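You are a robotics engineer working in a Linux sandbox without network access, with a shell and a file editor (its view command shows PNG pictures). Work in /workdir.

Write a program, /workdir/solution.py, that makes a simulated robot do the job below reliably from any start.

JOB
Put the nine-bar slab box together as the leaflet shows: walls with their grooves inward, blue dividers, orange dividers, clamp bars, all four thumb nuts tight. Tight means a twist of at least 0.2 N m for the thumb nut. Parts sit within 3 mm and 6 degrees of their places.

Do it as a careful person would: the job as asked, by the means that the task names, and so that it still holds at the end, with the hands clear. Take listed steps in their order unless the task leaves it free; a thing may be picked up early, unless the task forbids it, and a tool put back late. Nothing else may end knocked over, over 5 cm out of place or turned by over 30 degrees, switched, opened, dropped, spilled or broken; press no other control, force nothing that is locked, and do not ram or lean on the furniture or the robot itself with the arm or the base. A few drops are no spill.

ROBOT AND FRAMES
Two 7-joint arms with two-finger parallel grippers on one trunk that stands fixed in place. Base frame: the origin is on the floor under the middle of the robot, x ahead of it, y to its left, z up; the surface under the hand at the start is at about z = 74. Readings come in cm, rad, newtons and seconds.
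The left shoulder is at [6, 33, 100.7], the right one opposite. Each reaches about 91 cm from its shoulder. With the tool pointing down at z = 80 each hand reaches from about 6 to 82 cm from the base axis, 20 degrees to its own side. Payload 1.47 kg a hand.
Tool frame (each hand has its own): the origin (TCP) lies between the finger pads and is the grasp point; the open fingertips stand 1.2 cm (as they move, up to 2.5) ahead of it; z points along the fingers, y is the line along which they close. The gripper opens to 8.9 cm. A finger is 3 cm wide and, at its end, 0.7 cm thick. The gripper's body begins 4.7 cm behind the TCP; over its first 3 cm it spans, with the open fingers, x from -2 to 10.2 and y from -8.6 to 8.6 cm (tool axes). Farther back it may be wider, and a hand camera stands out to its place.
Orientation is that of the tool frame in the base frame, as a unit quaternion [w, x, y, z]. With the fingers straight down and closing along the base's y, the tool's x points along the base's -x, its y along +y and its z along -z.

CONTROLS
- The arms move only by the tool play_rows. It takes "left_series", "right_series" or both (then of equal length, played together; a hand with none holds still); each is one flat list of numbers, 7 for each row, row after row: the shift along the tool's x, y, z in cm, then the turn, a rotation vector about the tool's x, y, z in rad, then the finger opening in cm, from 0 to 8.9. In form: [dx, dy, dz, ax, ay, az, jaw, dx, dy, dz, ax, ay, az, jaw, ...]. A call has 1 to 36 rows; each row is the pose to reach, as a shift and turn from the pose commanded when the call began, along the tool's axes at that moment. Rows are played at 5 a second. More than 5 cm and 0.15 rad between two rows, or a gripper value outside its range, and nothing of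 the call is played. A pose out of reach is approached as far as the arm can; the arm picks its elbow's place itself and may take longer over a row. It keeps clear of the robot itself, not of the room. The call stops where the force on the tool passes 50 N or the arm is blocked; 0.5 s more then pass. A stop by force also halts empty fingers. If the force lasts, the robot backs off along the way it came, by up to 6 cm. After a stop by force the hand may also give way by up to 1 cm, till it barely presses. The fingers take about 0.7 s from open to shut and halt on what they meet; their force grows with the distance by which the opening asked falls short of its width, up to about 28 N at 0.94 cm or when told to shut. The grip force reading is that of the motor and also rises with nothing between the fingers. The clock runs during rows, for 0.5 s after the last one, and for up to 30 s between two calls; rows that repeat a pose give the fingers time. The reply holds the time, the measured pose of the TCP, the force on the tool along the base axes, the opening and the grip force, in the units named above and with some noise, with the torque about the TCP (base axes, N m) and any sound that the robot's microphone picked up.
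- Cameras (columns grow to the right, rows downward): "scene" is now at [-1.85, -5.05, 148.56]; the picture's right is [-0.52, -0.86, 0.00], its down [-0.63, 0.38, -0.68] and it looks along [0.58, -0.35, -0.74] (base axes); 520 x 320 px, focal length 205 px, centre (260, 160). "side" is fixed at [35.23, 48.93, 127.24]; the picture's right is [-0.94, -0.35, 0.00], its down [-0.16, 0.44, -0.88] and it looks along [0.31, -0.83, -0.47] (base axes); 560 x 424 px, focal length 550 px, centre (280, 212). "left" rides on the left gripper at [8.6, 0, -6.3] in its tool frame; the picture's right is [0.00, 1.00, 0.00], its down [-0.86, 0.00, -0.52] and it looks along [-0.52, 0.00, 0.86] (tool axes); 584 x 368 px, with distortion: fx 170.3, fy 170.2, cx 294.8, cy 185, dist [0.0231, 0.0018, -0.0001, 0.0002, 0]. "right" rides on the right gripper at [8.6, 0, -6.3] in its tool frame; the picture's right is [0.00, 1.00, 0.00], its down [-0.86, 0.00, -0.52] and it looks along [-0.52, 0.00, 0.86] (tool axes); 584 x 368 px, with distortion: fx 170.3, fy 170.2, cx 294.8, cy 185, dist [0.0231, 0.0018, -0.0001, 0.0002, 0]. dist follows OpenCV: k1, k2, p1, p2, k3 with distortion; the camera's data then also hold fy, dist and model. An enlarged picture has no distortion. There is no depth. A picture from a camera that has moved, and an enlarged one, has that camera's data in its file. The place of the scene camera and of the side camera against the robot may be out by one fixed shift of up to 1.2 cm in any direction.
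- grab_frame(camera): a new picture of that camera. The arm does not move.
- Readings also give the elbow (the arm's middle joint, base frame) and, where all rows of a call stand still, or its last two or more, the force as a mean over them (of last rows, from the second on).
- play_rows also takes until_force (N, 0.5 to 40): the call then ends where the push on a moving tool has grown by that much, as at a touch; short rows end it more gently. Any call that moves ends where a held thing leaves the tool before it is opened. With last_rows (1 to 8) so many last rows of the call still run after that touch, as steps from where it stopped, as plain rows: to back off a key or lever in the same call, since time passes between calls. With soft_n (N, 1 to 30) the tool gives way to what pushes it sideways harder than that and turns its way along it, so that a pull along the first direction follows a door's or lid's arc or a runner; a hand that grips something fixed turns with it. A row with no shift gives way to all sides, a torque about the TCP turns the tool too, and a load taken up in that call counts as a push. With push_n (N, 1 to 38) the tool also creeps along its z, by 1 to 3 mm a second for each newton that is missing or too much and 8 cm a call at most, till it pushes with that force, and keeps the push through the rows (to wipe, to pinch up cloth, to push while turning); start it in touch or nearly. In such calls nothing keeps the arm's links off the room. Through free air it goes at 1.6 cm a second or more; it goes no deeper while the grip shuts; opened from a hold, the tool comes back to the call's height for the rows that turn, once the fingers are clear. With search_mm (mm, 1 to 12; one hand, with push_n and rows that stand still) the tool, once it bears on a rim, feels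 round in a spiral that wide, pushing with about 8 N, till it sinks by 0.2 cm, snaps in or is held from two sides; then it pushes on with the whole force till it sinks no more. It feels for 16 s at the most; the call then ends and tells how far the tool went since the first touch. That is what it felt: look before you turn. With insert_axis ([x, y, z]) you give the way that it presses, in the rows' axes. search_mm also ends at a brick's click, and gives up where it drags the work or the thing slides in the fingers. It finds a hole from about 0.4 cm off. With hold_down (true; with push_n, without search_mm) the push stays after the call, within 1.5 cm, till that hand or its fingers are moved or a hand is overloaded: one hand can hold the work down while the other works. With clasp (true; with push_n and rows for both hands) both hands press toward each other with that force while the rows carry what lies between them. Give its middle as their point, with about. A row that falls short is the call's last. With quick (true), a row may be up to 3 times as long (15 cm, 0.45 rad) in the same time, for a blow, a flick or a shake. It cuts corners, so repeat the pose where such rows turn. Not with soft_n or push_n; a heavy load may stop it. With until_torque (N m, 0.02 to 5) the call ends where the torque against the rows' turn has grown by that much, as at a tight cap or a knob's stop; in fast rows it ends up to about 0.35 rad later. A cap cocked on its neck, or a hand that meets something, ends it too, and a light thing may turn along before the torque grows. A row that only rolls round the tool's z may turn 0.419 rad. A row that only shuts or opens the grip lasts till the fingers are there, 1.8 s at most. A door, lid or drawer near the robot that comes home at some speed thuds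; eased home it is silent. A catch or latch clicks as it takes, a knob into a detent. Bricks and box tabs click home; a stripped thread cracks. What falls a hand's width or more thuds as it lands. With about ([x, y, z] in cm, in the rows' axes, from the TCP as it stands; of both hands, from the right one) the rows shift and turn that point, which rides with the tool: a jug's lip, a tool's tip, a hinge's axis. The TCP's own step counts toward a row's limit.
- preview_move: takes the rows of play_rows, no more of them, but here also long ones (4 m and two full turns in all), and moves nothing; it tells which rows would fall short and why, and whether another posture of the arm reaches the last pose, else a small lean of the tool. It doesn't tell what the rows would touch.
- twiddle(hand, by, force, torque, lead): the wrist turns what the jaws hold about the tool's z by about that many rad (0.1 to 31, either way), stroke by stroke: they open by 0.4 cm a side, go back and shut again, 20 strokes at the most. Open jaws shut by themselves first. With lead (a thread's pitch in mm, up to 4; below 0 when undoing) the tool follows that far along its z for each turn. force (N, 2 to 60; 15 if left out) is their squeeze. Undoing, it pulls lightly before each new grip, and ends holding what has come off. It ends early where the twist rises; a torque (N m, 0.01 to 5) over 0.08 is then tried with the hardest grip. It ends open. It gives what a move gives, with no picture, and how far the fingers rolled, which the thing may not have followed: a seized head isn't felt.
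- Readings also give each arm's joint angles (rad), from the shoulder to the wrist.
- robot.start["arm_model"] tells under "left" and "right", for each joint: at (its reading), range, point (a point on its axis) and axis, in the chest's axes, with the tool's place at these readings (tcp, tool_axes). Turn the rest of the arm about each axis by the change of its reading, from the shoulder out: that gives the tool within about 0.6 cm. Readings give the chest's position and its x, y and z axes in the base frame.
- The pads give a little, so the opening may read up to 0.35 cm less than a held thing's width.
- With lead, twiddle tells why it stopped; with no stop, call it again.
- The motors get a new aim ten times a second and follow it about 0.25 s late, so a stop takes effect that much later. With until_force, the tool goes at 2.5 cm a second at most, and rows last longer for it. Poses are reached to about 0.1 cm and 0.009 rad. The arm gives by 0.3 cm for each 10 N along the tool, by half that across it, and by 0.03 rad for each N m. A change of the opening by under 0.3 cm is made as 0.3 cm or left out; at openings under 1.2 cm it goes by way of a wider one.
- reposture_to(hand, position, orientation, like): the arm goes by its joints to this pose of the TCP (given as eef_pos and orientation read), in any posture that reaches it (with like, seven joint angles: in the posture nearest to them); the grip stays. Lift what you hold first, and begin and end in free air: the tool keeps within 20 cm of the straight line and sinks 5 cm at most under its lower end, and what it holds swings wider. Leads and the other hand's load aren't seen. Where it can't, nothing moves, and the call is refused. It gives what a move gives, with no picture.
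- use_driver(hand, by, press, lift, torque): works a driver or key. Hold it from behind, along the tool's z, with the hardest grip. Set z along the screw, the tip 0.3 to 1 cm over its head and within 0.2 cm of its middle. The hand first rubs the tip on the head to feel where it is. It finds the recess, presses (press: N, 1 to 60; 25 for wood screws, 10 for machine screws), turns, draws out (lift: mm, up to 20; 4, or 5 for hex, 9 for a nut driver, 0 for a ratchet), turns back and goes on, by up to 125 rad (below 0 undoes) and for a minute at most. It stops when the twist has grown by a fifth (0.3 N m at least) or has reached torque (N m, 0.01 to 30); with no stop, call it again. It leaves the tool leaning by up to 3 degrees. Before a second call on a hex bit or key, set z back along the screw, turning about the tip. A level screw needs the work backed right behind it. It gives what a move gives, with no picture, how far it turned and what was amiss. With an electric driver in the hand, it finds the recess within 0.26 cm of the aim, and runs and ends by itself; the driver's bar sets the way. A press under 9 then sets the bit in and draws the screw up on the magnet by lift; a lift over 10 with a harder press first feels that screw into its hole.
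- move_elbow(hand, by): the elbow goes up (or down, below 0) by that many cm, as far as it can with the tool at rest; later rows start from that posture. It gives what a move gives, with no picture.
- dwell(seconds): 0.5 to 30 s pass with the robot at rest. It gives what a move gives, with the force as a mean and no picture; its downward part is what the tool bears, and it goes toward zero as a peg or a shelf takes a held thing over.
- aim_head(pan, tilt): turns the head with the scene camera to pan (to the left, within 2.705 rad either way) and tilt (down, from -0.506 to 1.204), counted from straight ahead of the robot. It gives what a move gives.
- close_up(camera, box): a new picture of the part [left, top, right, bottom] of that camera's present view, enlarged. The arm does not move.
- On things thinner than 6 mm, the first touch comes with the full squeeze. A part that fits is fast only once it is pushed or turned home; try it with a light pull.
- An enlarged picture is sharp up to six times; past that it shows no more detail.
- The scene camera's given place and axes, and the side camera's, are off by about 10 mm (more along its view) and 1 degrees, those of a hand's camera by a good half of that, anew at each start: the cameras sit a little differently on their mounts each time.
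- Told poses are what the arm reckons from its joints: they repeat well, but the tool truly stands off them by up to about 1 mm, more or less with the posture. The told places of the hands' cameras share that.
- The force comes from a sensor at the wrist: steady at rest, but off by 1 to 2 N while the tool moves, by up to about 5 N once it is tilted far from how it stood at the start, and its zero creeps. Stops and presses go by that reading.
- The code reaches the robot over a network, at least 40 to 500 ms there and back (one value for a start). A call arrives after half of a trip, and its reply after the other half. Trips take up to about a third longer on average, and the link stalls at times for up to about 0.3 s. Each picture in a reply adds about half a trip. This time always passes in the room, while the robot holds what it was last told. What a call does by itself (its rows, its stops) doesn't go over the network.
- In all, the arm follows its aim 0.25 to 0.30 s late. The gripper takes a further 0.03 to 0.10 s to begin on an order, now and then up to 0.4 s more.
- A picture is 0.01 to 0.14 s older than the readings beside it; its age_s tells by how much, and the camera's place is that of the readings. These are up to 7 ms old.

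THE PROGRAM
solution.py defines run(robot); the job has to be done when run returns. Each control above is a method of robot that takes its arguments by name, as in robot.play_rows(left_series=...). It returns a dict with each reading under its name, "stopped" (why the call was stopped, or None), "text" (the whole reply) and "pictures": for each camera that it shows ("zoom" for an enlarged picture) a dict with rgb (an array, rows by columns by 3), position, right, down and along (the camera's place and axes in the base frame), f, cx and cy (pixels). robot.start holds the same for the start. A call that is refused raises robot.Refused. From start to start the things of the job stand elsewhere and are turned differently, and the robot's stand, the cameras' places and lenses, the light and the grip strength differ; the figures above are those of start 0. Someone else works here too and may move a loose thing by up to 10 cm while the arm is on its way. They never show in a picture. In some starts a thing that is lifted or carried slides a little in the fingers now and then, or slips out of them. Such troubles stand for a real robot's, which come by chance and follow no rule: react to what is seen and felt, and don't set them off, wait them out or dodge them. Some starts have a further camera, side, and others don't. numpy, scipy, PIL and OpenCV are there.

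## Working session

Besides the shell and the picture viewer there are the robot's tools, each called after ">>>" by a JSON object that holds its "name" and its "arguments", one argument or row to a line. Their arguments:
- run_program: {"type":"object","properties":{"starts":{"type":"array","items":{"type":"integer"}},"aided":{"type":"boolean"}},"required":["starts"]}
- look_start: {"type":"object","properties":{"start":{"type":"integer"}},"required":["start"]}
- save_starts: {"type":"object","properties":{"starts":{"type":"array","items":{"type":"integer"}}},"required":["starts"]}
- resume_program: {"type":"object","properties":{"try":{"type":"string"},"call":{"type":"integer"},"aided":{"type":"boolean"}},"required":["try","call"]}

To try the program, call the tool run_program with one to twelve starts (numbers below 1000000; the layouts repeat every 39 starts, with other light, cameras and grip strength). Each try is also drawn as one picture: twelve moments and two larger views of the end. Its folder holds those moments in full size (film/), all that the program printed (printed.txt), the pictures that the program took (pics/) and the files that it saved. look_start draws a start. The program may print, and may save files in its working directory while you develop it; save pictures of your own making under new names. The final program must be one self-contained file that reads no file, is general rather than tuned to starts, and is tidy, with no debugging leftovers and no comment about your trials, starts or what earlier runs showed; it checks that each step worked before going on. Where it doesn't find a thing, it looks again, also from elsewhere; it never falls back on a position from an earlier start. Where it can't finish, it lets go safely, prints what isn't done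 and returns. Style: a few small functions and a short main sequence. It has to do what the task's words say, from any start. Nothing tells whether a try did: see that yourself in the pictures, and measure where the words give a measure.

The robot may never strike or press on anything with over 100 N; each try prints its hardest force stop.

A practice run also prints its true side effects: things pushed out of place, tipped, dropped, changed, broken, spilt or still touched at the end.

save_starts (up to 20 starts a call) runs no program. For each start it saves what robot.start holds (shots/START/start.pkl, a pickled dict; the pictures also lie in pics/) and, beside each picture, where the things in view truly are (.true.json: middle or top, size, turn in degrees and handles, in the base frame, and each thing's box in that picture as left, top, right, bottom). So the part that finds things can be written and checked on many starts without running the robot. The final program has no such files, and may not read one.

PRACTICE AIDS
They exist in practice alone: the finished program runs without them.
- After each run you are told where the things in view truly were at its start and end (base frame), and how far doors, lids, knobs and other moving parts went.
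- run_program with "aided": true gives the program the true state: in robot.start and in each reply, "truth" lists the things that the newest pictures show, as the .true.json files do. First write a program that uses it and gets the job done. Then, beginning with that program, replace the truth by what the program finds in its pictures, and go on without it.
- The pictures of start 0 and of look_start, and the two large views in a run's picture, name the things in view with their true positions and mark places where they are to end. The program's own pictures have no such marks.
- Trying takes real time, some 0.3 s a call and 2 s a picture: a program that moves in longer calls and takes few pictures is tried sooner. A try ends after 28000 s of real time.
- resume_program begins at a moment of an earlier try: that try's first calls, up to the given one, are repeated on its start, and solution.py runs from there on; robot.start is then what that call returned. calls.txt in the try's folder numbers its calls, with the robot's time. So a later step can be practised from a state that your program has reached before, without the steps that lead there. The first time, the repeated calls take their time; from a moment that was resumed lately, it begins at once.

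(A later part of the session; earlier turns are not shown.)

```bash
cd /workdir; sed -n 340,680p dev/sol.py
```

```text
    scores = []
    for yaw in yaws:
        local = abs(apply(frame(yaw=-yaw), around))
        outside = norm(local, axis=2) - kind.half[0] if kind.round else (local - kind.half)[..., :2].max(2)
        inner, mean, square = (cv2.filter2D(feature ** power, -1, mask / mask.sum())
                               for power, mask in ((1, outside < 0.1), (1, outside < 1.3), (2, outside < 1.3)))
        share = (outside < 0.1).sum() / (outside < 1.3).sum()
        scores.append((inner - mean) * np.sqrt(share / (1 - share) / (square - mean ** 2 + 0.01)))
    best = np.max(scores, 0)
    peaks = np.argwhere((best == maximum_filter(best, 13)) & (best > (0.48 if kind is NUT else 0)))
    return [(best[cell], frame(*grid[cell][:2], z, yaws[np.argmax([score[cell] for score in scores])]))
            for cell in sorted(map(tuple, peaks), key=lambda cell: -best[cell])[:5]]


def tumbled(views, features, kind, near, side):
    """Poses around `near`, with that side more or less up, at which it stands out in the views' features; each with its score."""
    def likeness(trials):
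        points = pairs @ Rotation.from_euler("ZYX", trials[:, 3:]).inv().as_matrix() + trials[:, None, :3]
        steps = (cv2.remap(feature, np.float32(view.project(points)), None, cv2.INTER_NEAREST, borderValue=np.nan)
                 for view, feature in zip(views, features))
        return np.mean([np.nan_to_num(np.tanh(4 * (step[:, ::2] - step[:, 1::2]))).mean(1) for step in steps], 0)

    face = kind.half[[0, 1 + side, 0]]
    rim = [((x, y, 0), (0, y, 0)) for x in np.linspace(-0.9, 0.9, 6) for y in (1, -1)] + [((x, y / 2, 0), (x, 0, 0)) for x, y in CORNERS]
    dice, spread = np.random.default_rng(0), np.array([5, 5, 2.5, 0.35, 0.15, 0.2 + side])
    trials = [*near[:2, 3], TABLE + 4, coords(near)[3], 0, 0] + spread * dice.normal(size=(24000, 6))
    for scale in 0.75 ** np.arange(12):
        margin = 0.4 + 0.7 * scale
        pairs = np.array([face * point + np.multiply(way, out) for point, way in rim for out in (-min(margin, face[1]), margin)])
        scores = likeness(trials).reshape(20, -1)
        best = trials.reshape(20, -1, 6)[range(20), scores.argmax(1)]
        trials = (best[:, None] + scale * dice.normal(size=(20, 80, 6)) * np.linspace(0, 0.5 * spread, 80)).reshape(-1, 6)
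    scores = scores.max(1)
    return [(score, frame(*place) @ frame(z=-kind.half[2 - side], roll=side * QUARTER))
            for score, place in zip(scores, best) if score == scores[norm(best - place, axis=1) < 0.5].max()]


def find(views, group, known):
    """Puts the group where the views show it best, apart from the other known things; tells whether they show it."""
    first, others = group[0], [thing for thing in known if thing not in group]
    trials = [(0.18, first.pose)]
    for likeness, pose in candidates(views, first.kind, first.pose[2, 3], others):
        if all(clearance(pose[None, :3, 3], other.pose, other.kind.blocks) > 0.3 for other in others):
            for flip in (0, np.pi):
                shift(group, pose @ frame(yaw=flip))
                trials.append((likeness * fit(views, group, (0.5, 0.5, 0, 0.03, 0, 0), others), first.pose))
    _, pose = max(trials, key=lambda trial: trial[0])
    shift(group, pose)
    return pose is not trials[0][1]


def find_fallen(views, thing, near, known):
    """Puts the thing where the views show it best, in any attitude; tells whether they show it."""
    def verdict(likeness, pose):
        trial = Thing(kind, pose)
        share = fit(views, [trial], (0.5, 0.3, 0.3, 0.03, 0.03, 0.2), others) + 0.02 * pose[2, 2]
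        edges = sum(view.sees(trial.points, [trial]).sum() for view in views)
        core = (trial.points + trial.pose[:3, 3]) / 2 + (0, 0, 0.3)
        buried = sum(np.mean(clearance(core, other.pose, other.kind.blocks) == 0) for other in others)
        return (likeness + 0.1) * (share - 0.3 - buried) * np.sqrt(edges), share, trial.pose

    kind, others = thing.kind, [other for other in known if other is not thing]
    features = [cv2.blur(np.log(view.image + 15) @ np.float32(kind.tint), (3, 3)) for view in views]
    for (view, feature), other in product(zip(views, features), others):
        if other.kind.tint == kind.tint:
            cv2.fillConvexPoly(feature, cv2.convexHull(np.int32(view.project(other.points).clip(-2000, 2000))), np.nan)
    guesses = [(likeness, pose @ frame(roll=roll)) for side in (0, 1)
               for likeness, pose in tumbled(views, features, kind, near, side) for roll in (0, np.pi)
               if kind in RACKED or np.cos(roll) * pose[2, 2] > 0]
    _, share, pose = max((verdict(*guess) for guess in guesses + [(0.3, thing.pose)]), key=lambda result: result[0])
    as_before = not thing.askew and pose[2, 2] > 0.95 and abs(pose[2, 3] - thing.pose[2, 3]) < 0.38
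    thing.pose = frame(*apply(pose, (0, 0, kind.half[2]))[:2], thing.pose[2, 3], coords(pose)[3]) if as_before else pose
    return share > SEEN


# ---------------------------------------------------------------- moving

WRIST = frame(z=-24.7)


class Arm:
    """One arm; `aim` is its commanded tool pose."""

    def __init__(self, robot, hand):
        start = robot.start
        self.robot, self.hand, self.reply = robot, hand, start
        self.model = start["arm_model"][hand]
        self.chest = from_axes(start["chest axes"], start["chest position"])
        self.shoulder = apply(self.chest, self.model["point"][1])
        self.sense = np.sign(self.model["axis"][0][2]) ** np.arange(1, 8)  # the two arms' joints are mirrored
        self.home = downward(44, 1.2 * self.shoulder[1], TABLE + 32)
        self.aim, self.jaw, self.held = self.pose, 8.9, None
        camera = start["pictures"][hand]
        self.mount = inv(self.pose) @ from_axes([camera[key] for key in ("right", "down", "along")], camera["position"])

    def reading(self, name):
        return np.array(self.reply[f"{self.hand}_{name}"])

    @property
    def pose(self):
        turn = Rotation.from_quat(np.roll(self.reading("orientation"), -1))
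        return from_axes(turn.as_matrix().T, self.reading("eef_pos"))

    @property
    def gap(self):
        return float(self.reading("finger_gap"))

    @property
    def holds_squarely(self):
        """Whether the held part hangs by the middle of its top, straight enough to be fitted."""
        return abs(self.held.pose[0, 3]) < 1 and -self.held.pose[2, 2] > np.cos(0.03 if self.held.kind is NUT else 0.33)

    def call(self, control, **arguments):
        self.reply = getattr(self.robot, control)(**arguments)
        stopped = self.reply["stopped"] or ""
        if "measured" in stopped or "out of reach" in self.reply["text"]:
            self.aim = self.pose
        if self.held and (self.gap < 0.12 or "left the tool" in stopped):
            lost, self.held = self.held, None
            raise Lost(self.pose @ lost.pose)
        return stopped

    def forward(self, angles):
        """The tool pose and the joints' places at these joint angles."""
        pose, places = self.chest, []
        for point, axis, turn in zip(self.model["point"], self.model["axis"], angles - self.model["at"]):
            places.append(apply(pose, point))
            spin = cv2.Rodrigues(np.multiply(axis, turn / norm(axis)))[0]
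            pose = pose @ from_axes(spin.T, point - spin @ point)
        return pose @ from_axes(self.model["tool_axes"], self.model["tcp"]), np.array(places)

    def posture(self, pose):
        """Joint angles for a tool pose, with the elbow up and swung toward the trunk, away from the furniture."""
        def misfit(angles):
            tool, places = self.forward(angles)
            elbow, wrist = places[[3, 5]] - self.shoulder
            left = np.cross([0, 0, 1], wrist)
            swivel = np.arctan2(elbow @ left, elbow @ np.cross(wrist, left) / norm(wrist))
            return np.r_[((tool - pose)[:3] * [20, 20, 20, 1]).ravel(), 5 * (swivel - wanted)]

        bearing, radius = self.bearing(pose @ WRIST), self.radius(pose @ WRIST)
        stretched = np.interp(-coords(pose)[4], [0.2, 0.5], [0, 1]) * np.interp(radius, [42, 54], [0, 1])
        wanted, swing = ((self.hand == "right") * (1 - stretched) * np.interp(radius, [36, 48, 65], row)
                         for row in ([0.7, 0.42, 0.42], [2.1, 1.3, 0.65]))
        guess = self.sense * [bearing + swing, 0.6, -swing, 1.8, wanted, 1, bearing - coords(pose)[3]]
        return wrap(least_squares(misfit, guess, bounds=guess + np.outer((-1, 1), (2, 9, 2, 9, 9, 9, 9)), max_nfev=30).x)

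    def bearing(self, pose):
        return np.arctan2(*(pose[:3, 3] - self.shoulder)[1::-1])

    def radius(self, pose):
        return norm((pose[:3, 3] - self.shoulder)[:2])

    def twist(self, pose):
        """How far the wrist is rolled from its middle at that tool pose."""
        return abs(wrap(coords(pose)[3] - self.bearing(pose)))

    def reaches(self, pose):
        axis = pose[:3, 2]
        wrists = [above(pose @ WRIST, height)[:3, 3] - self.shoulder for height in (0, CRUISE - pose[2, 3])]
        stretch = np.hypot(norm(np.cross(wrists, axis), axis=1) - 7.6, wrists @ axis).max()
        return stretch < 63.6 and norm(wrists[0][:2]) > 24

    def swing(self, goal):
        """Goes through free air by the joints or, where they find no way, straight."""
        try:
            stopped = self.call("reposture_to", hand=self.hand, position=goal[:3, 3].tolist(), like=self.posture(goal).tolist(),
                                orientation=np.roll(Rotation.from_matrix(goal[:3, :3]).as_quat(), 1).tolist())
        except self.robot.Refused:
            stopped = self.move(goal, 2) or self.aim is not goal
        if stopped:
            raise Stuck("the arm can't get where it has to")
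        self.aim = goal

    def travel(self, goal, halvings=4):
        """Swings to the goal in stages short enough that a load neither dips nor strays."""
        halfway = self.forward((self.reading("joint angles") + self.posture(goal)) / 2)[0]
        middle = (coords(self.aim @ downward()) + coords(goal @ downward())) / 2
        straight = frame(*middle[:3], coords(halfway)[3], *middle[4:]) @ downward()
        stray = apply(halfway, [(10, 0, 4), (-10, 0, 4)]) - apply(straight, [(10, 0, 4), (-10, 0, 4)])
        low = middle[2] + stray[:, 2].min() < min(middle[2], CRUISE) - 0.8
        if halvings and (low or norm(stray[:, :2], axis=1).max() > 5) and norm((goal - self.aim)[:3] * [10, 10, 10, 1]) > 8:
            self.travel(straight, halvings - 1)
            return self.travel(goal, halvings - 1)
        self.swing(goal)

    def rest(self):
        if self.aim is not self.home:
            self.travel(self.home)

    def move(self, goal, step=4.0, **limits):
        """Goes straight to a nearby pose; tells why it was stopped, if it was."""
        start, change = self.aim, inv(self.aim) @ goal
        row = np.r_[change[:3, 3], Rotation.from_matrix(change[:3, :3]).as_rotvec()]
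        count = min(int(max(norm(row[:3]) / step, norm(row[3:]) / 0.14)) + 1, 36)
        self.aim = goal
        stopped = self.play(np.linspace(0, row, count + 1)[1:], **limits)
        if "line" in stopped:
            way = (goal - start)[:3, 3]
            self.aim = frame(*way * ((self.pose - goal)[:3, 3] @ way) / (way @ way + 1e-9)) @ goal
        return stopped

    def play(self, rows, **limits):
        series = [float(value) for row in rows for value in (*row, self.jaw)]
        return self.call("play_rows", **{f"{self.hand}_series": series}, **limits)

    def grip(self, jaw):
        self.jaw, self.held = min(jaw, 8.9), None
        self.play([np.zeros(6)])

    def rise(self, z=CRUISE):
        if self.move(at_height(self.aim, max(self.aim[2, 3], z)), 2):
            raise Stuck("the hand can't be raised")

    def lower(self, goal, free=6):
        """Goes down to the goal, feeling its way from `free` cm over it; tells how far short it ended."""
        self.move(above(goal, free), 2)
        self.move(goal, 0.5, until_force=6)
        return self.pose[2, 3] - goal[2, 3]

    def push_at(self, pose):
        """Goes to a nearby pose; tells the upward force on the tool there."""
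        self.move(pose, 2)
        return self.reading("ft_force")[2]

    def ease_in(self, goal, depth):
        """Lowers the held part into a seat that deep, shifting it where it catches at the mouth; tells whether it is home."""
        def over(height):
            return frame(z=height) @ level @ frame(*nudges[0]) @ inv(level) @ goal

        level, nudges = frame(*coords(goal)[:4]), list(NUDGES)
        unloaded = self.push_at(over(depth + 1.3))
        for height in np.arange(depth + 0.9, depth - 0.7, -0.25):
            while self.push_at(over(height)) > unloaded + 1.6:
                self.move(over(height + 0.5))
                del nudges[0]
                if not nudges:
                    return False
                self.move(over(height + 0.5))
        return self.lower(over(-0.3), height + 0.3) < 1.5

    def grasp(self, thing, grip):
        """Comes down over the thing, to whatever it lies on if it is flat, and takes hold of it."""
        deeper = 0.9 * (thing.width(grip) > 4)
        self.travel(above(grip, max(CRUISE - grip[2, 3], 6)))
        self.grip(thing.width(grip) + PLAY)
        if self.lower(grip @ frame(z=deeper)) > deeper + 0.3:
            raise Lost(thing.pose)
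        self.close_on(thing, grip)

    def close_on(self, thing, grip):
        self.grip(0)
        if self.gap < 0.12 or abs(self.gap - thing.width(grip)) > 0.4:
            raise Lost(thing.pose)
        x, _, z = apply(inv(self.pose), thing.pose[:3, 3])
        self.held = Thing(thing.kind, from_axes((inv(grip) @ thing.pose)[:3, :3].T, (x, 0, z)))

    def touch(self, spot, lean=0):
        """Presses the shut fingertips on that spot; tells how far over it they met something."""
        below = downward(*spot, coords(self.aim)[3], lean) @ frame(z=0.8 - TIP)
        self.travel(at_height(below, CRUISE))
        self.grip(0)
        return self.lower(below) - 0.8

    def release(self):
        self.grip(self.gap + PLAY)
        self.rise()

    def withdraw(self):
        """Sets down whatever the hand still holds, and takes the hand clear of the table."""
        if self.held:
            self.held = None
            self.move(at_height(self.aim, TABLE + TIP), 0.5, until_force=4)
        self.release()
        self.rest()

    def screw(self, wrist, step=0.4, **limits):
        """Rolls the wrist toward that angle along a 1 mm thread; tells why it was stopped, if it was."""
        angle = self.sense[6] * np.clip(wrist - self.reading("joint angles")[6], -35 * step, 35 * step)
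        row = np.array([0, 0, angle / (20 * np.pi), 0, 0, angle])
        self.aim = self.aim @ frame(z=row[2], yaw=angle)
        return self.play(np.linspace(0, row, int(abs(angle) / step) + 2)[1:], **limits)

    def look(self):
        self.call("dwell", seconds=0.5)
        screens = [(self.pose, gripper_blocks(self.gap))]
        if self.held:
            screens.append((self.pose @ self.held.pose, self.held.kind.blocks))
        return View(self.robot.grab_frame(camera=self.hand)["pictures"][self.hand], self.pose, self.mount, screens)

    def look_at(self, thing, yaw, lean=0.15):
        """Pictures of the thing from its two sides, with the hand leaning out as far as its reach needs."""
        views, bearing = [], self.bearing(thing.pose)
        for side in (-5, 5):
            poses = (frame(*thing.pose[:2, 3], TABLE + 6, bearing, -more) @ downward(0, 0, 0, yaw - bearing, lean) @ frame(-1, side, -13)
                     for more in sorted(np.arange(-30, 40) * 0.03, key=abs))
            self.travel(next(filter(self.reaches, (at_height(pose, max(pose[2, 3], CRUISE)) for pose in poses)), self.aim))
            views.append(self.look())
        return views


# ---------------------------------------------------------------- the job

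class Job:
    """What is known of the table, and the steps that work on it. `box` is the base with the parts already in it."""

    def __init__(self, robot):
        self.arm, self.helper = Arm(robot, "right"), Arm(robot, "left")
        self.box, self.loose, self.clutter = [Thing(BASE, frame(z=TABLE + 0.6))], [], np.zeros((0, 3))
        self.base, self.racks = self.box[0], []

    @property
    def things(self):
        return self.box + self.loose + self.racks

    def obstacles(self, apart_from):
        return np.vstack([self.clutter, *[thing.points for thing in self.things if thing is not apart_from]])

    def get_ready(self):
        self.helper.rest()
        self.arm.move(downward(44, -24, TABLE + 30, -2.6))

    def survey(self, aside=0):
        views = []
        for x, y, side in SURVEY:
            self.arm.travel(downward(x - abs(aside), y + aside, TABLE + 30, side * QUARTER))
            views.append(self.arm.look())
        return views

    def take_stock(self):
        """Finds the base, the parts, and whatever else of colour lies about."""
        self.arm.grip(0)
        views = self.survey()
        calibrate(views)
        if not find(views, self.box, []) and not find(self.survey(5), self.box, []):
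            raise Stuck("the base wasn't found")
        self.base.pose = max((self.base.pose @ turn for turn in BASE.turns), key=lambda pose: pose[1, 0])
        racks = [[Thing(kind, frame(0, y, TABLE + 0.6 + kind.half[2])) for kind, y in RACKED.items()] for _ in range(2)]
        for group in racks + [[Thing(kind, frame(z=TABLE + kind.half[2]))] for kind in [BAR] * 2 + [NUT] * 4]:
            if find(views, group, self.things) or find(self.survey(5), group, self.things):
                self.loose += group
```

```bash
cd /workdir; sed -n 680,1000p dev/sol.py
```

```text
                self.loose += group
                self.racks += [Thing(RACK, at_height(thing.pose, TABLE)) for thing in group if thing.kind is BLUE]
        grid, image = mosaic(views, TABLE + 1)
        self.clutter = grid[::3, ::3][np.ptp(image[::3, ::3], axis=2) > 0.4]
        for thing in self.things:
            self.clutter = self.clutter[clearance(self.clutter, thing.pose, thing.kind.blocks) > 2 * thing.kind.half[2]]

    def search(self, thing, near):
        """Looks over the table for a part that has been moved, or has fallen near that pose."""
        for aside in (0, 5, -5):
            views = self.survey(aside)
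            if thing.kind in (BAR, NUT):
                thing.pose = frame(*near[:2, 3], TABLE + thing.kind.half[2])
                if find(views, [thing], self.things) and thing.kind is NUT:
                    return
            if thing.kind is not NUT and find_fallen(views, thing, near, self.things):
                return
        raise Stuck(f"one {thing.kind.name} can't be found")

    def locate(self, thing, yaw):
        """Measures from close by how a loose part stands, and which way up."""
        views, flipped = self.arm.look_at(thing, yaw), Thing(thing.kind, thing.pose @ downward())
        slack = (0.3, 0.2, 0.2, 0.02, 0.02, 0.08) if thing.askew else (0.6, 0.3, 0, 0.02, 0, 0)
        others = [other for other in self.things if other is not thing]
        share = fit(views, [thing], slack, others)
        if thing.kind in RACKED and fit(views, [flipped], slack, others) > max(share, SEEN) + 0.05:
            thing.pose = flipped.pose
        elif share < SEEN - 0.1 * thing.kind.round:
            raise Lost(thing.pose)

    def locate_box(self, yaw, lean=0.15):
        for aside in (0, 5, -5):
            if fit(self.arm.look_at(self.base, yaw, lean), self.box, (0.6, 0.3, 0, 0.02, 0, 0), self.things) > SEEN:
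                return
            find(self.survey(aside), self.box, self.things)
        raise Stuck("the box can't be made out")

    def best_grip(self, thing):
        """The cost, arm and tool pose of the most upright grip that keeps clear of the neighbours."""
        obstacles, options = self.obstacles(thing), []
        for arm in [self.arm] if thing.askew else [self.arm, self.helper]:
            for tips, oddness in thing.holds():
                grips = ((lean, tips @ frame(pitch=lean) @ frame(min(2 * lean, 1.1), 0, -TIP)) for lean in np.arange(0, 1.11, 0.05))
                for lean, grip in islice((each for each in grips if arm.twist(each[1]) < 2.4 and arm.reaches(each[1])), 1):
                    room = hand_room(obstacles, grip, thing.width(grip) + PLAY)
                    options.append((3 / (min(room, 1.3) + 0.3) + 5 * lean + 0.1 * arm.twist(grip) + oddness, arm, grip))
            if options:
                return min(options, key=lambda option: option[0])
        raise Stuck(f"the {thing.kind.name} is out of reach")

    def free_spot(self, thing, arm, room):
        """A tool pose that stands the held thing on bare table within easy reach."""
        def merit(tool):
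            pose = tool @ arm.held.pose
            brink = apply(pose, thing.kind.strokes)[..., 0].min() - 26
            free = min(room, brink, clearance(obstacles, pose, thing.kind.blocks).min())
            return free + 3 * min(hand_room(obstacles, tool, arm.gap + PLAY), 1.5) - 0.02 * norm(tool - arm.aim)

        obstacles = self.obstacles(thing)[::3]
        _, _, z, _, pitch, _ = coords(frame(z=TABLE + thing.kind.half[2]) @ inv(arm.held.pose))
        spots = [frame(x, y, z) for x, y in product(range(34, 66, 3), range(-64, 4, 3))]
        tools = [downward(*spot[:3, 3], arm.bearing(spot) + turn, -pitch) for spot in spots if 31 < self.arm.radius(spot) < 66
                 for turn in np.linspace(-QUARTER, QUARTER, 5)]
        return max((tool for tool in tools if arm.reaches(tool) and arm.radius(tool @ WRIST) > 31 - 19 * pitch), key=merit)

    def carry(self, arm, goal):
        """Takes the held part to the goal; a nut goes round the near side of the box, not over its open cells."""
        if arm is self.arm and arm.held.kind is NUT:
            start, end = (np.arctan2(*apply(inv(self.base.pose), pose[:3, 3])[:2]) for pose in (arm.aim, goal))
            for angle in np.linspace(start, end, int(abs(end - start) / 0.6) + 2)[1:-1].clip(-QUARTER, QUARTER):
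                spot = self.base.pose @ frame(yaw=-angle) @ frame(y=20)
                arm.travel(downward(*spot[:2, 3], CRUISE, arm.bearing(spot)))
        arm.travel(goal)

    def set_down(self, thing, arm, room=5):
        arm.rise()
        spot = self.free_spot(thing, arm, room)
        self.carry(arm, at_height(spot, arm.aim[2, 3]))
        arm.lower(above(spot, -0.5))
        thing.pose = spot @ arm.held.pose
        arm.release()

    def turn_over(self, nut):
        """Turns the held nut over on the table in two quarter turns, standing it on its rim in between."""
        arm = self.arm
        self.set_down(nut, arm, 16)
        for heights in ((0.7, 1.2), (1.3, 0.8)):
            before, after = (downward(*nut.pose[:2, 3], TABLE + z, arm.bearing(nut.pose) - QUARTER, lean) @ frame(z=-TIP)
                             for z, lean in zip(heights, (-0.52, 1.05)))
            self.seize(arm, nut, before)
            arm.rise()
            arm.travel(at_height(after, CRUISE))
            arm.lower(after)
            arm.release()

    def turn_upright(self, thing):
        """Has the other hand take the held part by its end and roll it upright; then takes it back by its top."""
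        arm, helper, kind = self.arm, self.helper, thing.kind
        offset, lean = arm.held.pose[0, 3], np.arctan(arm.held.pose[2, 0] / arm.held.pose[0, 0])
        arm.travel(downward(46, -10, TABLE + 22, np.copysign(QUARTER, offset + 10 * lean - 1), lean))
        thing.pose = arm.pose @ arm.held.pose
        end = frame(yaw=np.pi * (thing.pose[1, 0] < 0)) @ downward(kind.half[0], lean=-QUARTER)
        try:
            helper.grip(6)
            helper.swing(thing.pose @ end @ frame(z=-7))
            helper.move(thing.pose @ end, until_force=6)
            helper.close_on(thing, thing.pose @ end)
            arm.grip(arm.gap + PLAY)
            arm.rise(TABLE + 34)
            thing.pose = frame(*coords(thing.pose)[:4])
            helper.screw(helper.posture(thing.pose @ end)[6], 0.15)
            helper.move(thing.pose @ end)
            top = downward(z=kind.half[2] - kind.bite + TIP)
            arm.grasp(thing, min((thing.pose @ turn @ top for turn in BASE.turns), key=lambda grip: grip[1, 0]))
        finally:
            helper.grip(4)
            helper.move(helper.aim @ frame(z=-7))
            helper.swing(helper.home)

    def seat(self, place, held):
        """The tool pose at which a part held like that is in its place."""
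        return min((self.base.pose @ place @ turn @ inv(held.pose) for turn in held.kind.turns), key=self.arm.twist)

    def slot_in(self, place):
        """Brings the held wall, divider or bar down into its place; tells whether it went in."""
        arm = self.arm
        arm.rise()
        _, _, _, yaw, pitch, _ = coords(self.seat(place, arm.held))
        self.locate_box(yaw, -pitch)
        goal = self.seat(place, arm.held)
        arm.travel(at_height(goal, CRUISE))
        return arm.ease_in(goal, 2 if arm.held.kind is BAR else 5) and self.box_stayed()

    def box_stayed(self):
        return fit([self.arm.look()], self.box, (0.15, 0.15, 0, 0.01, 0, 0), self.things) > SEEN

    def start_nut(self, place):
        """Feels the held nut onto its stud and gives it a first turn; tells whether it then resists a light pull."""
        arm = self.arm
        arm.rise()
        self.carry(arm, at_height(self.seat(place, arm.held), CRUISE))
        if not self.box_stayed():
            self.locate_box(0)
        goal = self.seat(place, arm.held)
        arm.travel(at_height(goal, CRUISE))
        unloaded = arm.push_at(frame(z=2.2) @ goal)
        arm.play(np.zeros((5, 6)), push_n=5, search_mm=5)
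        arm.aim = arm.pose
        arm.screw(2.6, until_torque=0.15)
        started = arm.aim
        return any(arm.push_at(frame(z=lift) @ started) < unloaded - 2.5 for lift in np.arange(0.2, 1.5, 0.2))

    def regrip(self, seat, wrist):
        """Takes a new hold of a nut on its stud, with the wrist rolled to that angle."""
        arm = self.arm
        arm.grip(2 * NUT.half[1] + PLAY)
        arm.screw(wrist)
        arm.move(downward(*seat[:3, 3], coords(arm.aim)[3]))
        arm.grip(0)
        if arm.gap < 2:
            raise Stuck("a thumb nut came off its stud")

    def tighten(self, place):
        """Runs a started nut down stroke by stroke, then twists it tight."""
        arm = self.arm
        self.locate_box(0)
        seat = self.seat(place, Thing(NUT, inv(downward(z=TIP - 0.3))))
        arm.travel(at_height(seat, CRUISE))
        arm.lower(seat)
        for _ in range(14):
            self.regrip(seat, -2.6)
            if arm.screw(2.6, until_torque=0.15):
                break
        for torque in (0.3, 0.3, 0.27, 0.25, 0.23, 0.23, 0.22, 0.22):
            self.regrip(seat, 0)
            if arm.screw(2.6, 0.03, until_torque=torque):
                return arm.release()
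        raise Stuck("a thumb nut doesn't come tight")

    def press_home(self, thing):
        """Presses on the part; tells whether its top is at the right height."""
        proud = self.arm.touch(apply(thing.pose, (0, 0.35, thing.kind.half[2])))
        self.arm.rise()
        return abs(proud) < 0.35

    def drag_clear(self, thing, grip):
        """Draws a part under the fingertips away from its neighbours, or toward the robot; a nut on its rim topples."""
        def crowding(pull):
            return round(np.exp(-clearance(self.obstacles(thing), pull @ thing.pose, thing.kind.blocks)).sum())

        arm, pulls = self.arm, [frame(3 * np.cos(way), 3 * np.sin(way)) for way in coords(grip)[3] + QUARTER * np.array([1, -1, 0, 2])]
        pull = min(pulls, key=crowding if thing.kind is NUT or thing.drags % 4 == 0 else lambda pull: pull[0, 3])
        arm.release()
        if arm.touch(apply(thing.pose, apply(inv(thing.pose), grip[:3, 3]) * (thing.kind is not NUT, 0, 0)), -coords(grip)[4]) > -0.4:
            arm.move(pull @ arm.aim, 0.15, push_n=6, until_force=12)
            arm.aim, thing.drags = arm.pose, thing.drags + 1

    def seize(self, arm, thing, grip, cramped=False):
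        """Grasps the part; one that lies too awkwardly for it is shifted for the next try."""
        with suppress(Lost):
            return arm.grasp(thing, grip)
        if arm is self.arm and (cramped or thing.askew or thing.kind is NUT):
            self.drag_clear(thing, grip)
        raise Lost(thing.pose)

    def pick_up(self, thing):
        """Looks at the part and lifts it, upright; tells with which arm."""
        _, arm, grip = self.best_grip(thing)
        self.locate(thing, coords(grip)[3] if arm is self.arm else self.arm.bearing(grip))
        cost, arm, grip = self.best_grip(thing)
        if arm is self.helper:
            self.arm.rest()
        self.seize(arm, thing, grip, cost > 7)
        arm.rise(CRUISE + 4 * thing.askew)
        if arm is self.arm and not arm.holds_squarely and (thing.kind in RACKED or arm.held.pose[2, 2] > -0.3):
            self.turn_upright(thing)
        return arm

    def attempt(self, thing, place=None):
        """Tries once to bring the part to its place in the box, or else to a free spot; tells whether it is in the box."""
        try:
            arm = self.pick_up(thing)
            if place is None or arm is self.helper or not arm.holds_squarely:
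                self.set_down(thing, arm)
            elif any(self.start_nut(place) if thing.kind is NUT else self.slot_in(place) for _ in range(3)):
                arm.release()
                return True
            elif thing.kind is NUT:
                self.turn_over(thing)
            else:
                self.set_down(thing, arm)
            self.helper.rest()
        except Lost as lost:
            self.helper.withdraw()
            self.arm.withdraw()
            self.search(thing, *lost.args)
        return False

    def add(self, kind, place):
        """Puts one part of that kind into its place."""
        def effort(thing):
            turn = coords(inv(thing.pose) @ self.base.pose @ place)[3]
            return self.best_grip(thing)[0] + 10 * abs(turn) * (kind is SHORT) - 99 * thing.askew

        if all(thing.kind is not kind for thing in self.loose):
            self.loose.append(Thing(kind, self.base.pose))
            self.search(self.loose[-1], self.base.pose)
        for _ in range(16):
            thing = min((thing for thing in self.loose if thing.kind is kind), key=effort)
            if self.attempt(thing, place):
                if kind is NUT:
                    self.tighten(place)
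                thing.pose = self.base.pose @ place
                if self.press_home(thing):
                    self.loose.remove(thing)
                    return self.box.append(thing)
                if kind is NUT:
                    break
                self.search(thing, thing.pose)
        raise Stuck(f"one {kind.name} could not be brought to its place")

    def make_room(self):
        """Clears the table for the base to come within the hand's upright reach; tells how far that is."""
        studs = [(self.base.pose @ place)[:2, 3] for kind, place in LEAFLET if kind is NUT]
        pull = max(norm(studs - self.arm.shoulder[:2], axis=1).max() - 68, 0)
        near = frame(-pull) @ self.base.pose
        self.clutter = np.vstack([self.clutter, *apply(near, level_grid(-11.5, 12, -9.5, 10, -0.9, 1))])
        for thing in self.loose:
            for _ in range(5):
                if thing.kind in (BAR, NUT) and clearance(thing.points, near, BASE.blocks).min() < 2.5:
                    self.attempt(thing)
        return pull

    def slide_box(self, handle, by):
        """Slides the box away from the robot, holding it by one of its parts."""
        goal = self.base.pose[0, 3] + by
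        for _ in range(3):
            self.locate_box(QUARTER)
            rest = goal - self.base.pose[0, 3]
            if abs(rest) < 1:
                return
            _, arm, grip = self.best_grip(handle)
            with suppress(Lost):
                arm.grasp(handle, grip)
                arm.move(frame(rest) @ arm.aim, 0.5, until_force=30)
            shift(self.box, frame(*(arm.pose - grip)[:2, 3]) @ self.base.pose)
            arm.release()

    def assemble(self):
        self.get_ready()
        self.take_stock()
        pull = self.make_room()
        self.add(*LEAFLET[0])
        self.slide_box(self.box[1], -pull)
        for kind, place in LEAFLET[1:]:
            self.add(kind, place)
        self.slide_box(self.box[10], pull)


def run(robot):
    job = Job(robot)
    try:
        job.assemble()
    except (Stuck, robot.Refused) as trouble:
        print(f"Stopped: {trouble}. Not fitted:", ", ".join(kind.name for kind, _ in LEAFLET[len(job.box) - 1:]) or "nothing")
    finally:
        for arm in (job.helper, job.arm):
            with suppress(Stuck, robot.Refused):
                arm.withdraw()
```

```bash
cd /workdir; cp dev/sol.py solution.py; cmp dev/sol.py dev/sol_039.py && echo same; cat dev/ed.py; echo ------; cat dev/stub.py; echo ------; cat dev/runner.py; echo ------; cat dev/drops2.py; echo ------; cat dev/res4.py; ls runs | tail -20
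```

```text
same
"""dev: replace top-level defs / methods in sol.py"""
import re
def between(s,a,b,new):
    i=s.index(a); j=s.index(b,i+1); return s[:i]+new+s[j:]
def rep(s,a,b):
    assert s.count(a)==1,(s.count(a),a); return s.replace(a,b)
------
import sys; sys.path.insert(0,'/workdir/dev')
from runner import run
------
"""dev only: runs sol.run with logging"""
import sol, spy, traceback, time, pickle, numpy as np
from sol import *
def c4(p): c=coords(p); c[3:]=np.degrees(c[3:]); return c
def dump(job,f,**more):
    pickle.dump(dict({k:[(t.kind.name,t.pose) for t in getattr(job,k)] for k in('box','loose','racks')},clutter=job.clutter,mount=job.arm.mount,**more),open(f,'wb'))
def let_fall(arm,goal,rng):
    'opens the jaws somewhere on the way to goal'
    ch=inv(arm.aim)@goal; row=np.r_[ch[:3,3],Rotation.from_matrix(ch[:3,:3]).as_rotvec()]
    row*=min(1,rng.uniform(3,20)/norm(row[:3])); n=int(max(norm(row[:3])/4,norm(row[3:])/0.14))+1
    jaws=[0]*n; jaws[-2:]=[arm.gap+1.2]*len(jaws[-2:]); held,arm.held=arm.held,None
    arm.call('play_rows',right_series=[float(v) for r,j in zip(np.linspace(0,row,n+1)[1:],jaws) for v in (*r,j)]); arm.aim=arm.pose
    arm.grip(0); arm.held=held; arm.call('dwell',seconds=0.5)
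def hook(robot):
    robot=spy.Spy(robot); say=robot.say
    def truth(t):
        c=[x for x in robot.truth if x['name'].endswith(t.kind.name)]
        if not c: return ''
        x=min(c,key=lambda x:norm(np.array(x['centre'][:2])-t.pose[:2,3])); return f"true {x['centre']} {x['yaw']} {x['tilt']} err {t.pose[:3,3]-x['centre']}"
    fit0,find0=sol.fit,sol.find; quiet=[0]
    def fit(views,things,slack,others=()):
        p=things[0].pose; q=fit0(views,things,slack,others)
        if not quiet[0]: say(f'  #fit {things[0].kind.name} n={len(things)} v={len(views)} q={q:.2f} at {c4(things[0].pose)[:4]} moved {c4(inv(p)@things[0].pose)}',truth(things[0]))
        return q
    def find(views,group,*a):
        quiet[0]=1; t=time.time(); r=find0(views,group,*a); quiet[0]=0; say(f'  #find {group[0].kind.name} n={len(group)} {r} at {c4(group[0].pose)[:4]} {time.time()-t:.1f}s'); return r
    ff0=sol.find_fallen
    def ff(views,thing,*a):
        quiet[0]=1; r=ff0(views,thing,*a); quiet[0]=0; say(f'  #find_fallen {thing.kind.name} {r} at {c4(thing.pose)}',truth(thing)); return r
    sol.fit,sol.find,sol.find_fallen=fit,find,ff
    def show(a): return f'{a.kind.name}@{c4(a.pose)[:4].round(1)}' if isinstance(a,Thing) else a.name if isinstance(a,Kind) else a.hand if isinstance(a,Arm) else str(c4(a)) if np.shape(a)==(4,4) else '%.2f'%a if isinstance(a,float) else str(a)
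    def wrapm(cls,name,begin=True):
        f=getattr(cls,name,None)
        def g(self,*a,**k):
            if begin: say(f'#{name}',*map(show,a))
            if name in('add','attempt','search'): dump(self,f'state{robot.n}.pkl',**(dict(index=self.loose.index(a[0]),near=a[1]) if name=='search' else {}))
            try: r=f(self,*a,**k)
            except Exception as e: say(f'#{name} raised',type(e).__name__,*map(show,e.args)); raise
            if r is not None: say(f'  #{name} ->',show(r),*([] if begin else map(show,a)))
            return r
        if f: setattr(cls,name,g)
    for n in ('add','attempt','set_down','turn_over','turn_upright','drag_clear','search','slide_box','tighten','make_room','press_home','start_nut','box_stayed'): wrapm(Job,n)
    wrapm(Arm,'grasp')
    wrapm(Arm,'lower',False); wrapm(Arm,'ease_in')
    return robot
def run(robot):
    robot=hook(robot)
    try: sol.run(robot)
    except Exception: robot.say(traceback.format_exc()); print(traceback.format_exc()[-120:])
KINDS={k.name:k for k in (RACK,BASE,LONG,SHORT,BLUE,ORANGE,BAR,NUT)}
def resume(robot,d,n):
    """Job as it stood at the add() that began after call n of run d"""
    robot=hook(robot)
    robot.start=pickle.load(open(f'/workdir/runs/{d}/replies.pkl','rb'))[2]
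    job=Job(robot); st=pickle.load(open(f'/workdir/runs/{d}/state{n}.pkl','rb'))
    job.box=[Thing(KINDS[k],p) for k,p in st['box']]; job.loose=[Thing(KINDS[k],p) for k,p in st['loose']]; job.racks=[Thing(RACK,p) for k,p in st.get('racks',[])]; job.base=job.box[0]; job.clutter=st['clutter']; job.arm.mount[:]=st['mount']
    r=robot.dwell(seconds=0.5)
    for a in (job.arm,job.helper): a.reply=r; a.aim=a.pose; a.jaw=0 if a.reading('finger_force')>10 else a.gap
    return robot,job
------
"""practice fixture: the whole job, with the jaws opened on purpose once during most carries"""
import sys; sys.path.insert(0,'/workdir/dev')
from runner import *
STEPS=14; CHANCE=0.35
def run(robot):
    seed=int(abs(np.sum(robot.start['pictures']['right']['rgb'],dtype=np.int64)))%100003; rng=np.random.default_rng(seed)
    robot=hook(robot); tried=set(); add=Job.add
    def dropping(insert):
      def ins(job,place):
        if len(job.box) not in tried:
            tried.add(len(job.box))
            if rng.random()<CHANCE:
                a=job.arm; a.rise(); robot.say('#PRACTICE DROP'); print('drop',len(job.box),end='; ')
                to=job.base.pose[:2,3]+rng.normal(size=2)*3
                if a.held.kind is NUT: to=a.aim[:2,3]+rng.normal(size=2)*3
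                let_fall(a,downward(*to,90,coords(job.seat(place,a.held))[3]),rng)
        return insert(job,place)
      return ins
    def ad(job,*a):
        if len(job.box)>STEPS: raise Stuck('practice over')
        return add(job,*a)
    Job.slot_in,Job.start_nut,Job.add=dropping(Job.slot_in),dropping(Job.start_nut),ad
    try: sol.run(robot)
    except Exception: robot.say(traceback.format_exc()); print(traceback.format_exc()[-200:])
------
"""practice fixture: twist against angle of a nut"""
import sys; sys.path.insert(0,'/workdir/dev')
from runner import *
def run(robot):
    first=robot.start; robot=hook(robot); say=robot.say
    robot.start=pickle.load(open('/workdir/shots/0/start.pkl','rb'))
    job=Job(robot); arm=job.arm; arm.reply=first; arm.aim=arm.pose; arm.jaw=arm.gap
    def nuts(): robot.grab_frame(camera='right'); return [x for x in robot.truth if x['name']=='thumb nut']
    arm.travel(downward(58,-30,98,0)); N=nuts()
    for x,step in zip(N,(0.4,0.15,0.06,0.015)):
        def ang(): u=min(nuts(),key=lambda u:norm(np.subtract(u['centre'],x['centre']))); return int(np.degrees(wrap(np.radians(x['yaw']-u['yaw']))).round())
        j7=lambda:arm.reading('joint angles')[6]
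        seat=downward(*x['centre'][:2],83.9,0); arm.grip(4); arm.travel(at_height(seat,CRUISE)); arm.lower(seat)
        print('step',step,end=': ')
        for k in range(4):
            job.regrip(seat,-1); s=arm.screw(1,step,until_torque=0.6); print(ang(),'S' if s else '',end='; ')
        print()
        if step<0.1:
            for k in range(6):
                job.regrip(seat,0.3); arm.screw(-0.3,0.3); a=ang(); print('loosen',a,end='; ')
                if a<-30: break
            arm.grip(4); arm.screw(-0.5); arm.call('dwell',seconds=1); t0=arm.reading('ft_torque')[2]; job.regrip(seat,-0.5)
            if a<-34: arm.screw(j7()+np.radians(-32-a),0.05)
            for k in range(24):
                arm.screw(j7()+0.03,0.01); print('%d:%.2f'%(ang(),arm.reading('ft_torque')[2]-t0),end=' ')
            print()
        arm.release()
039_start106
039_start107
039_start108
039_start109
039_start117
039_start118
039_start120
039_start121
039_start122
039_start123
039_start124
040_start117
041_start74
042_start71
043_start74
044_start71
045_start74
046_start71
047_start74
048_start71
```

```bash
cd /workdir; cat dev/res.py; echo -----; cat dev/lg; echo -----; cat dev/ev; echo ------; cat dev/es; df -h /workdir | tail -1
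```

```text
"""practice fixture: go on from a logged moment (picked by the clock)"""
import sys; sys.path.insert(0,'/workdir/dev')
from runner import *
CASES=[('037_start70',771)]; COUNT=1
def clock(d,n): return max(r.get('clock',0) for _,_,r in spy.load(d)[:n+1])
def run(robot):
    now=robot.dwell(seconds=0.5)['clock']; d,n=min(CASES,key=lambda c:abs(clock(*c)-now))
    robot,job=resume(robot,d,n); st=pickle.load(open(f'/workdir/runs/{d}/state{n}.pkl','rb'))
    try:
        if 'near' in st: job.search(job.loose[st['index']],st['near'])
        for kind,place in LEAFLET[len(job.box)-1:][:COUNT]: job.add(kind,place)
        job.arm.withdraw(); print('done')
    except Exception: robot.say(traceback.format_exc()); print(traceback.format_exc()[-200:])
-----
#!/bin/bash
# compact log: lg RUN FROM TO (line numbers)
sed -n "${2:-1},${3:-\$}p" /workdir/runs/$1/log.txt | sed -E 's/ +/ /g; s/\[ /[/g; s/ \]/]/g; s/-?0\. /0 /g; s/-?0\.\]/0]/g; s/ rt=[0-9]+//; s/ t=[0-9.]+//' | cut -c1-${W:-190}
-----
#!/bin/bash
# events of a run
W=${W:-175} /workdir/dev/lg $1 | grep -n '#\|leant\|thud\|left the tool\|REFUSED\|passed\|blocked' | grep -v '#lower\|#fit base\|#ease_in \[\|#ease_in -> True\|#box_stayed$\|box_stayed -> True\|#press_home [a-z]\|press_home -> True\|#attempt -> \|#start_nut \[\|#grasp [^r]' | sed -n "${2:-1},${3:-\$}p"
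------
#!/bin/bash
W=260 /workdir/dev/ev $1 | awk "/$2/{f=1} f" | grep -v '#attempt\|#search\|#set_down [^r]' | sed -E 's/moved \[[^]]*\]//; s/ err .*//; s/ T=\[[^]]*\]//; s/n=1( v=2)?//; s/; the commanded.*//' | cut -c1-200
/dev/vda        252G  5.5G   76G   7% /
```

```bash
cd /workdir; ls runs/040_start117; cat runs/040_start117/printed.txt | cut -c1-400 | head -30; W=230 dev/lg 040_start117 | head -60
```

```text
calls.txt
film
film.png
log.txt
pics
printed.txt
replies.pkl
solution.py
0 start p=[55.1,-39.25,83.69] a=-11.6,-0.2,1.2 F=[1.2,10.4,4.6] T=[0.07,-0.07,-0.02] g=2.52 the right tool went since the first touch: [-0.4, -0.01, -0.03]
1 grab_frame
2 grab_frame
3 close_up
 # [([55.1, -39.2, 81.8], -55.0, 179)]
4 play_ p=[55.05,-39.3,83.69] a=-178.2,0.1,-1.3 F=[0.7,10.4,5.5] T=[0.18,-0.04,0.06] g=2.52
5 grab_frame
6 grab_frame
7 close_up
 # [([55.1, -39.3, 81.8], 138.0, 179)]
8 play_ p=[55.05,-39.3,83.69] a=-178.2,0.1,-1.3 F=[2.2,9.9,2.4] T=[0.14,-0.03,0.05] g=2.52
9 play_ p=[55.05,-39.37,83.71] a=-178.2,0.2,-1.0 F=[3.7,8.4,-1.1] T=[0.08,-0.04,0.01] g=2.52
10 play_ p=[55.04,-39.47,83.83] a=-178.3,0.2,-1.0 F=[3.8,7.4,-1.9] T=[0.06,-0.05,0.0] g=2.52
11 play_ p=[55.01,-39.49,83.99] a=-178.3,0.3,-0.9 F=[3.6,7.2,-3.0] T=[0.07,-0.04,0.0] g=2.52
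12 play_ p=[55.0,-39.52,84.24] a=-178.4,0.3,-0.9 F=[2.9,6.8,-3.1] T=[0.08,-0.04,0.01] g=2.52
13 grab_frame
14 grab_frame
15 close_up
 # [([55.0, -39.5, 82.4], 138.0, 179)]
16 play_ p=[54.99,-39.51,84.23] a=-178.4,0.2,-1.0 F=[0.1,0.5,0.1] T=[-0.06,0.03,0.0] g=3.92
17 play_ p=[54.91,-39.91,89.25] a=-178.7,0.3,-0.5 F=[0.1,0.4,0.1] T=[-0.04,0.01,0.0] g=3.92
18 grab_frame
19 grab_frame
20 close_up
 # [([55.0, -39.5, 81.8], 136.0, 180)]
21 play_ p=[54.89,-40.03,89.71] a=-178.9,0.3,-0.5 F=[-0.3,0.8,-0.2] T=[-0.1,-0.04,0.0] g=3.92
22 play_ p=[54.86,-40.0,83.64] a=-178.9,0.5,-0.5 F=[-0.3,0.3,0.5] T=[-0.03,-0.04,0.01] g=3.92
 #lower -> -0.26 [55.1 -39.25 83.9 -178.04 0.06 178.74]
23 play_ p=[54.86,-40.0,83.67] a=-178.9,0.3,-0.5 F=[-0.2,0.4,0.4] T=[-0.04,-0.03,0.01] g=3.92
24 play_ p=[54.83,-39.99,83.76] a=103.2,0.6,0.3 F=[-0.5,0.5,0.8] T=[-0.06,-0.08,0.01] g=3.92
25 play_ p=[54.93,-40.06,83.75] a=103.1,-0.5,0.5 F=[-0.1,0.4,0.2] T=[-0.04,-0.02,0.01] g=3.92
26 play_ p=[55.01,-39.96,83.82] a=103.1,-0.5,0.2 F=[2.5,1.4,1.6] T=[-0.02,-0.07,0.0] g=2.6
27 play_ p=[55.08,-40.0,83.78] a=-166.9,-0.0,0.6 F=[4.6,0.9,0.6] T=[-0.04,-0.1,0.02] g=2.6
28 grab_frame
29 grab_frame
30 close_up
 # [([54.6, -40.2, 81.8], -134.0, 179)]
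31 play_ p=[55.07,-40.01,83.78] a=-167.0,-0.0,0.6 F=[-0.2,0.5,0.6] T=[-0.06,-0.02,0.0] g=4.0
32 play_ p=[54.85,-39.99,83.72] a=104.8,-0.5,0.6 F=[-0.2,0.6,0.4] T=[-0.08,-0.03,0.01] g=4.0
33 play_ p=[54.84,-40.02,83.71] a=104.5,-0.5,0.6 F=[-0.4,0.6,0.4] T=[-0.08,-0.06,0.01] g=4.0
34 play_ p=[54.72,-40.06,83.76] a=104.4,-0.5,0.6 F=[-3.4,-0.2,2.7] T=[-0.06,-0.03,0.0] g=2.6
35 play_ p=[54.67,-40.13,83.76] a=-166.9,0.6,0.6 F=[-6.2,-1.2,3.6] T=[-0.04,0.08,0.01] g=2.6
36 grab_frame
37 grab_frame
38 close_up
 # [([54.7, -40.2, 81.8], -48.0, 180)]
39 play_ p=[54.67,-40.12,83.77] a=-167.1,0.6,0.6 F=[0.0,0.3,0.7] T=[-0.03,0.01,0.0] g=4.0
40 play_ p=[54.82,-40.04,83.67] a=105.0,-0.6,0.6 F=[-0.2,0.2,0.6] T=[-0.02,-0.04,0.0] g=4.0
41 play_ p=[54.82,-40.02,83.67] a=105.0,-0.6,0.6 F=[-0.2,0.3,0.6] T=[-0.03,-0.03,0.0] g=4.0
42 play_ p=[54.74,-40.06,83.75] a=104.8,-0.6,0.6 F=[-3.2,-0.1,2.1] T=[-0.07,0.01,-0.01] g=2.6
43 play_ p=[54.66,-40.16,83.74] a=-167.0,0.7,0.5 F=[-5.6,-0.8,3.1] T=[-0.08,0.05,0.01] g=2.6
44 grab_frame
45 grab_frame
46 close_up
 # [([54.8, -40.2, 81.8], 39.0, 180)]
47 play_ p=[54.66,-40.15,83.74] a=-167.1,0.7,0.7 F=[-0.4,0.8,0.4] T=[-0.1,-0.06,0.01] g=4.0
48 play_ p=[54.88,-39.98,83.71] a=105.1,-0.7,0.7 F=[0.0,0.5,0.7] T=[-0.06,-0.02,0.0] g=4.0
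49 play_ p=[54.88,-39.99,83.7] a=105.0,-0.7,0.7 F=[-0.7,0.6,0.6] T=[-0.08,-0.1,0.01] g=4.0
50 play_ p=[54.76,-40.04,83.73] a=105.0,-0.6,0.8 F=[-3.8,0.8,2.6] T=[-0.12,-0.06,-0.01] g=2.56
51 play_ p=[54.67,-40.15,83.75] a=-166.6,0.6,0.6 F=[-5.1,-1.3,2.1] T=[-0.04,0.0,0.02] g=2.56
```

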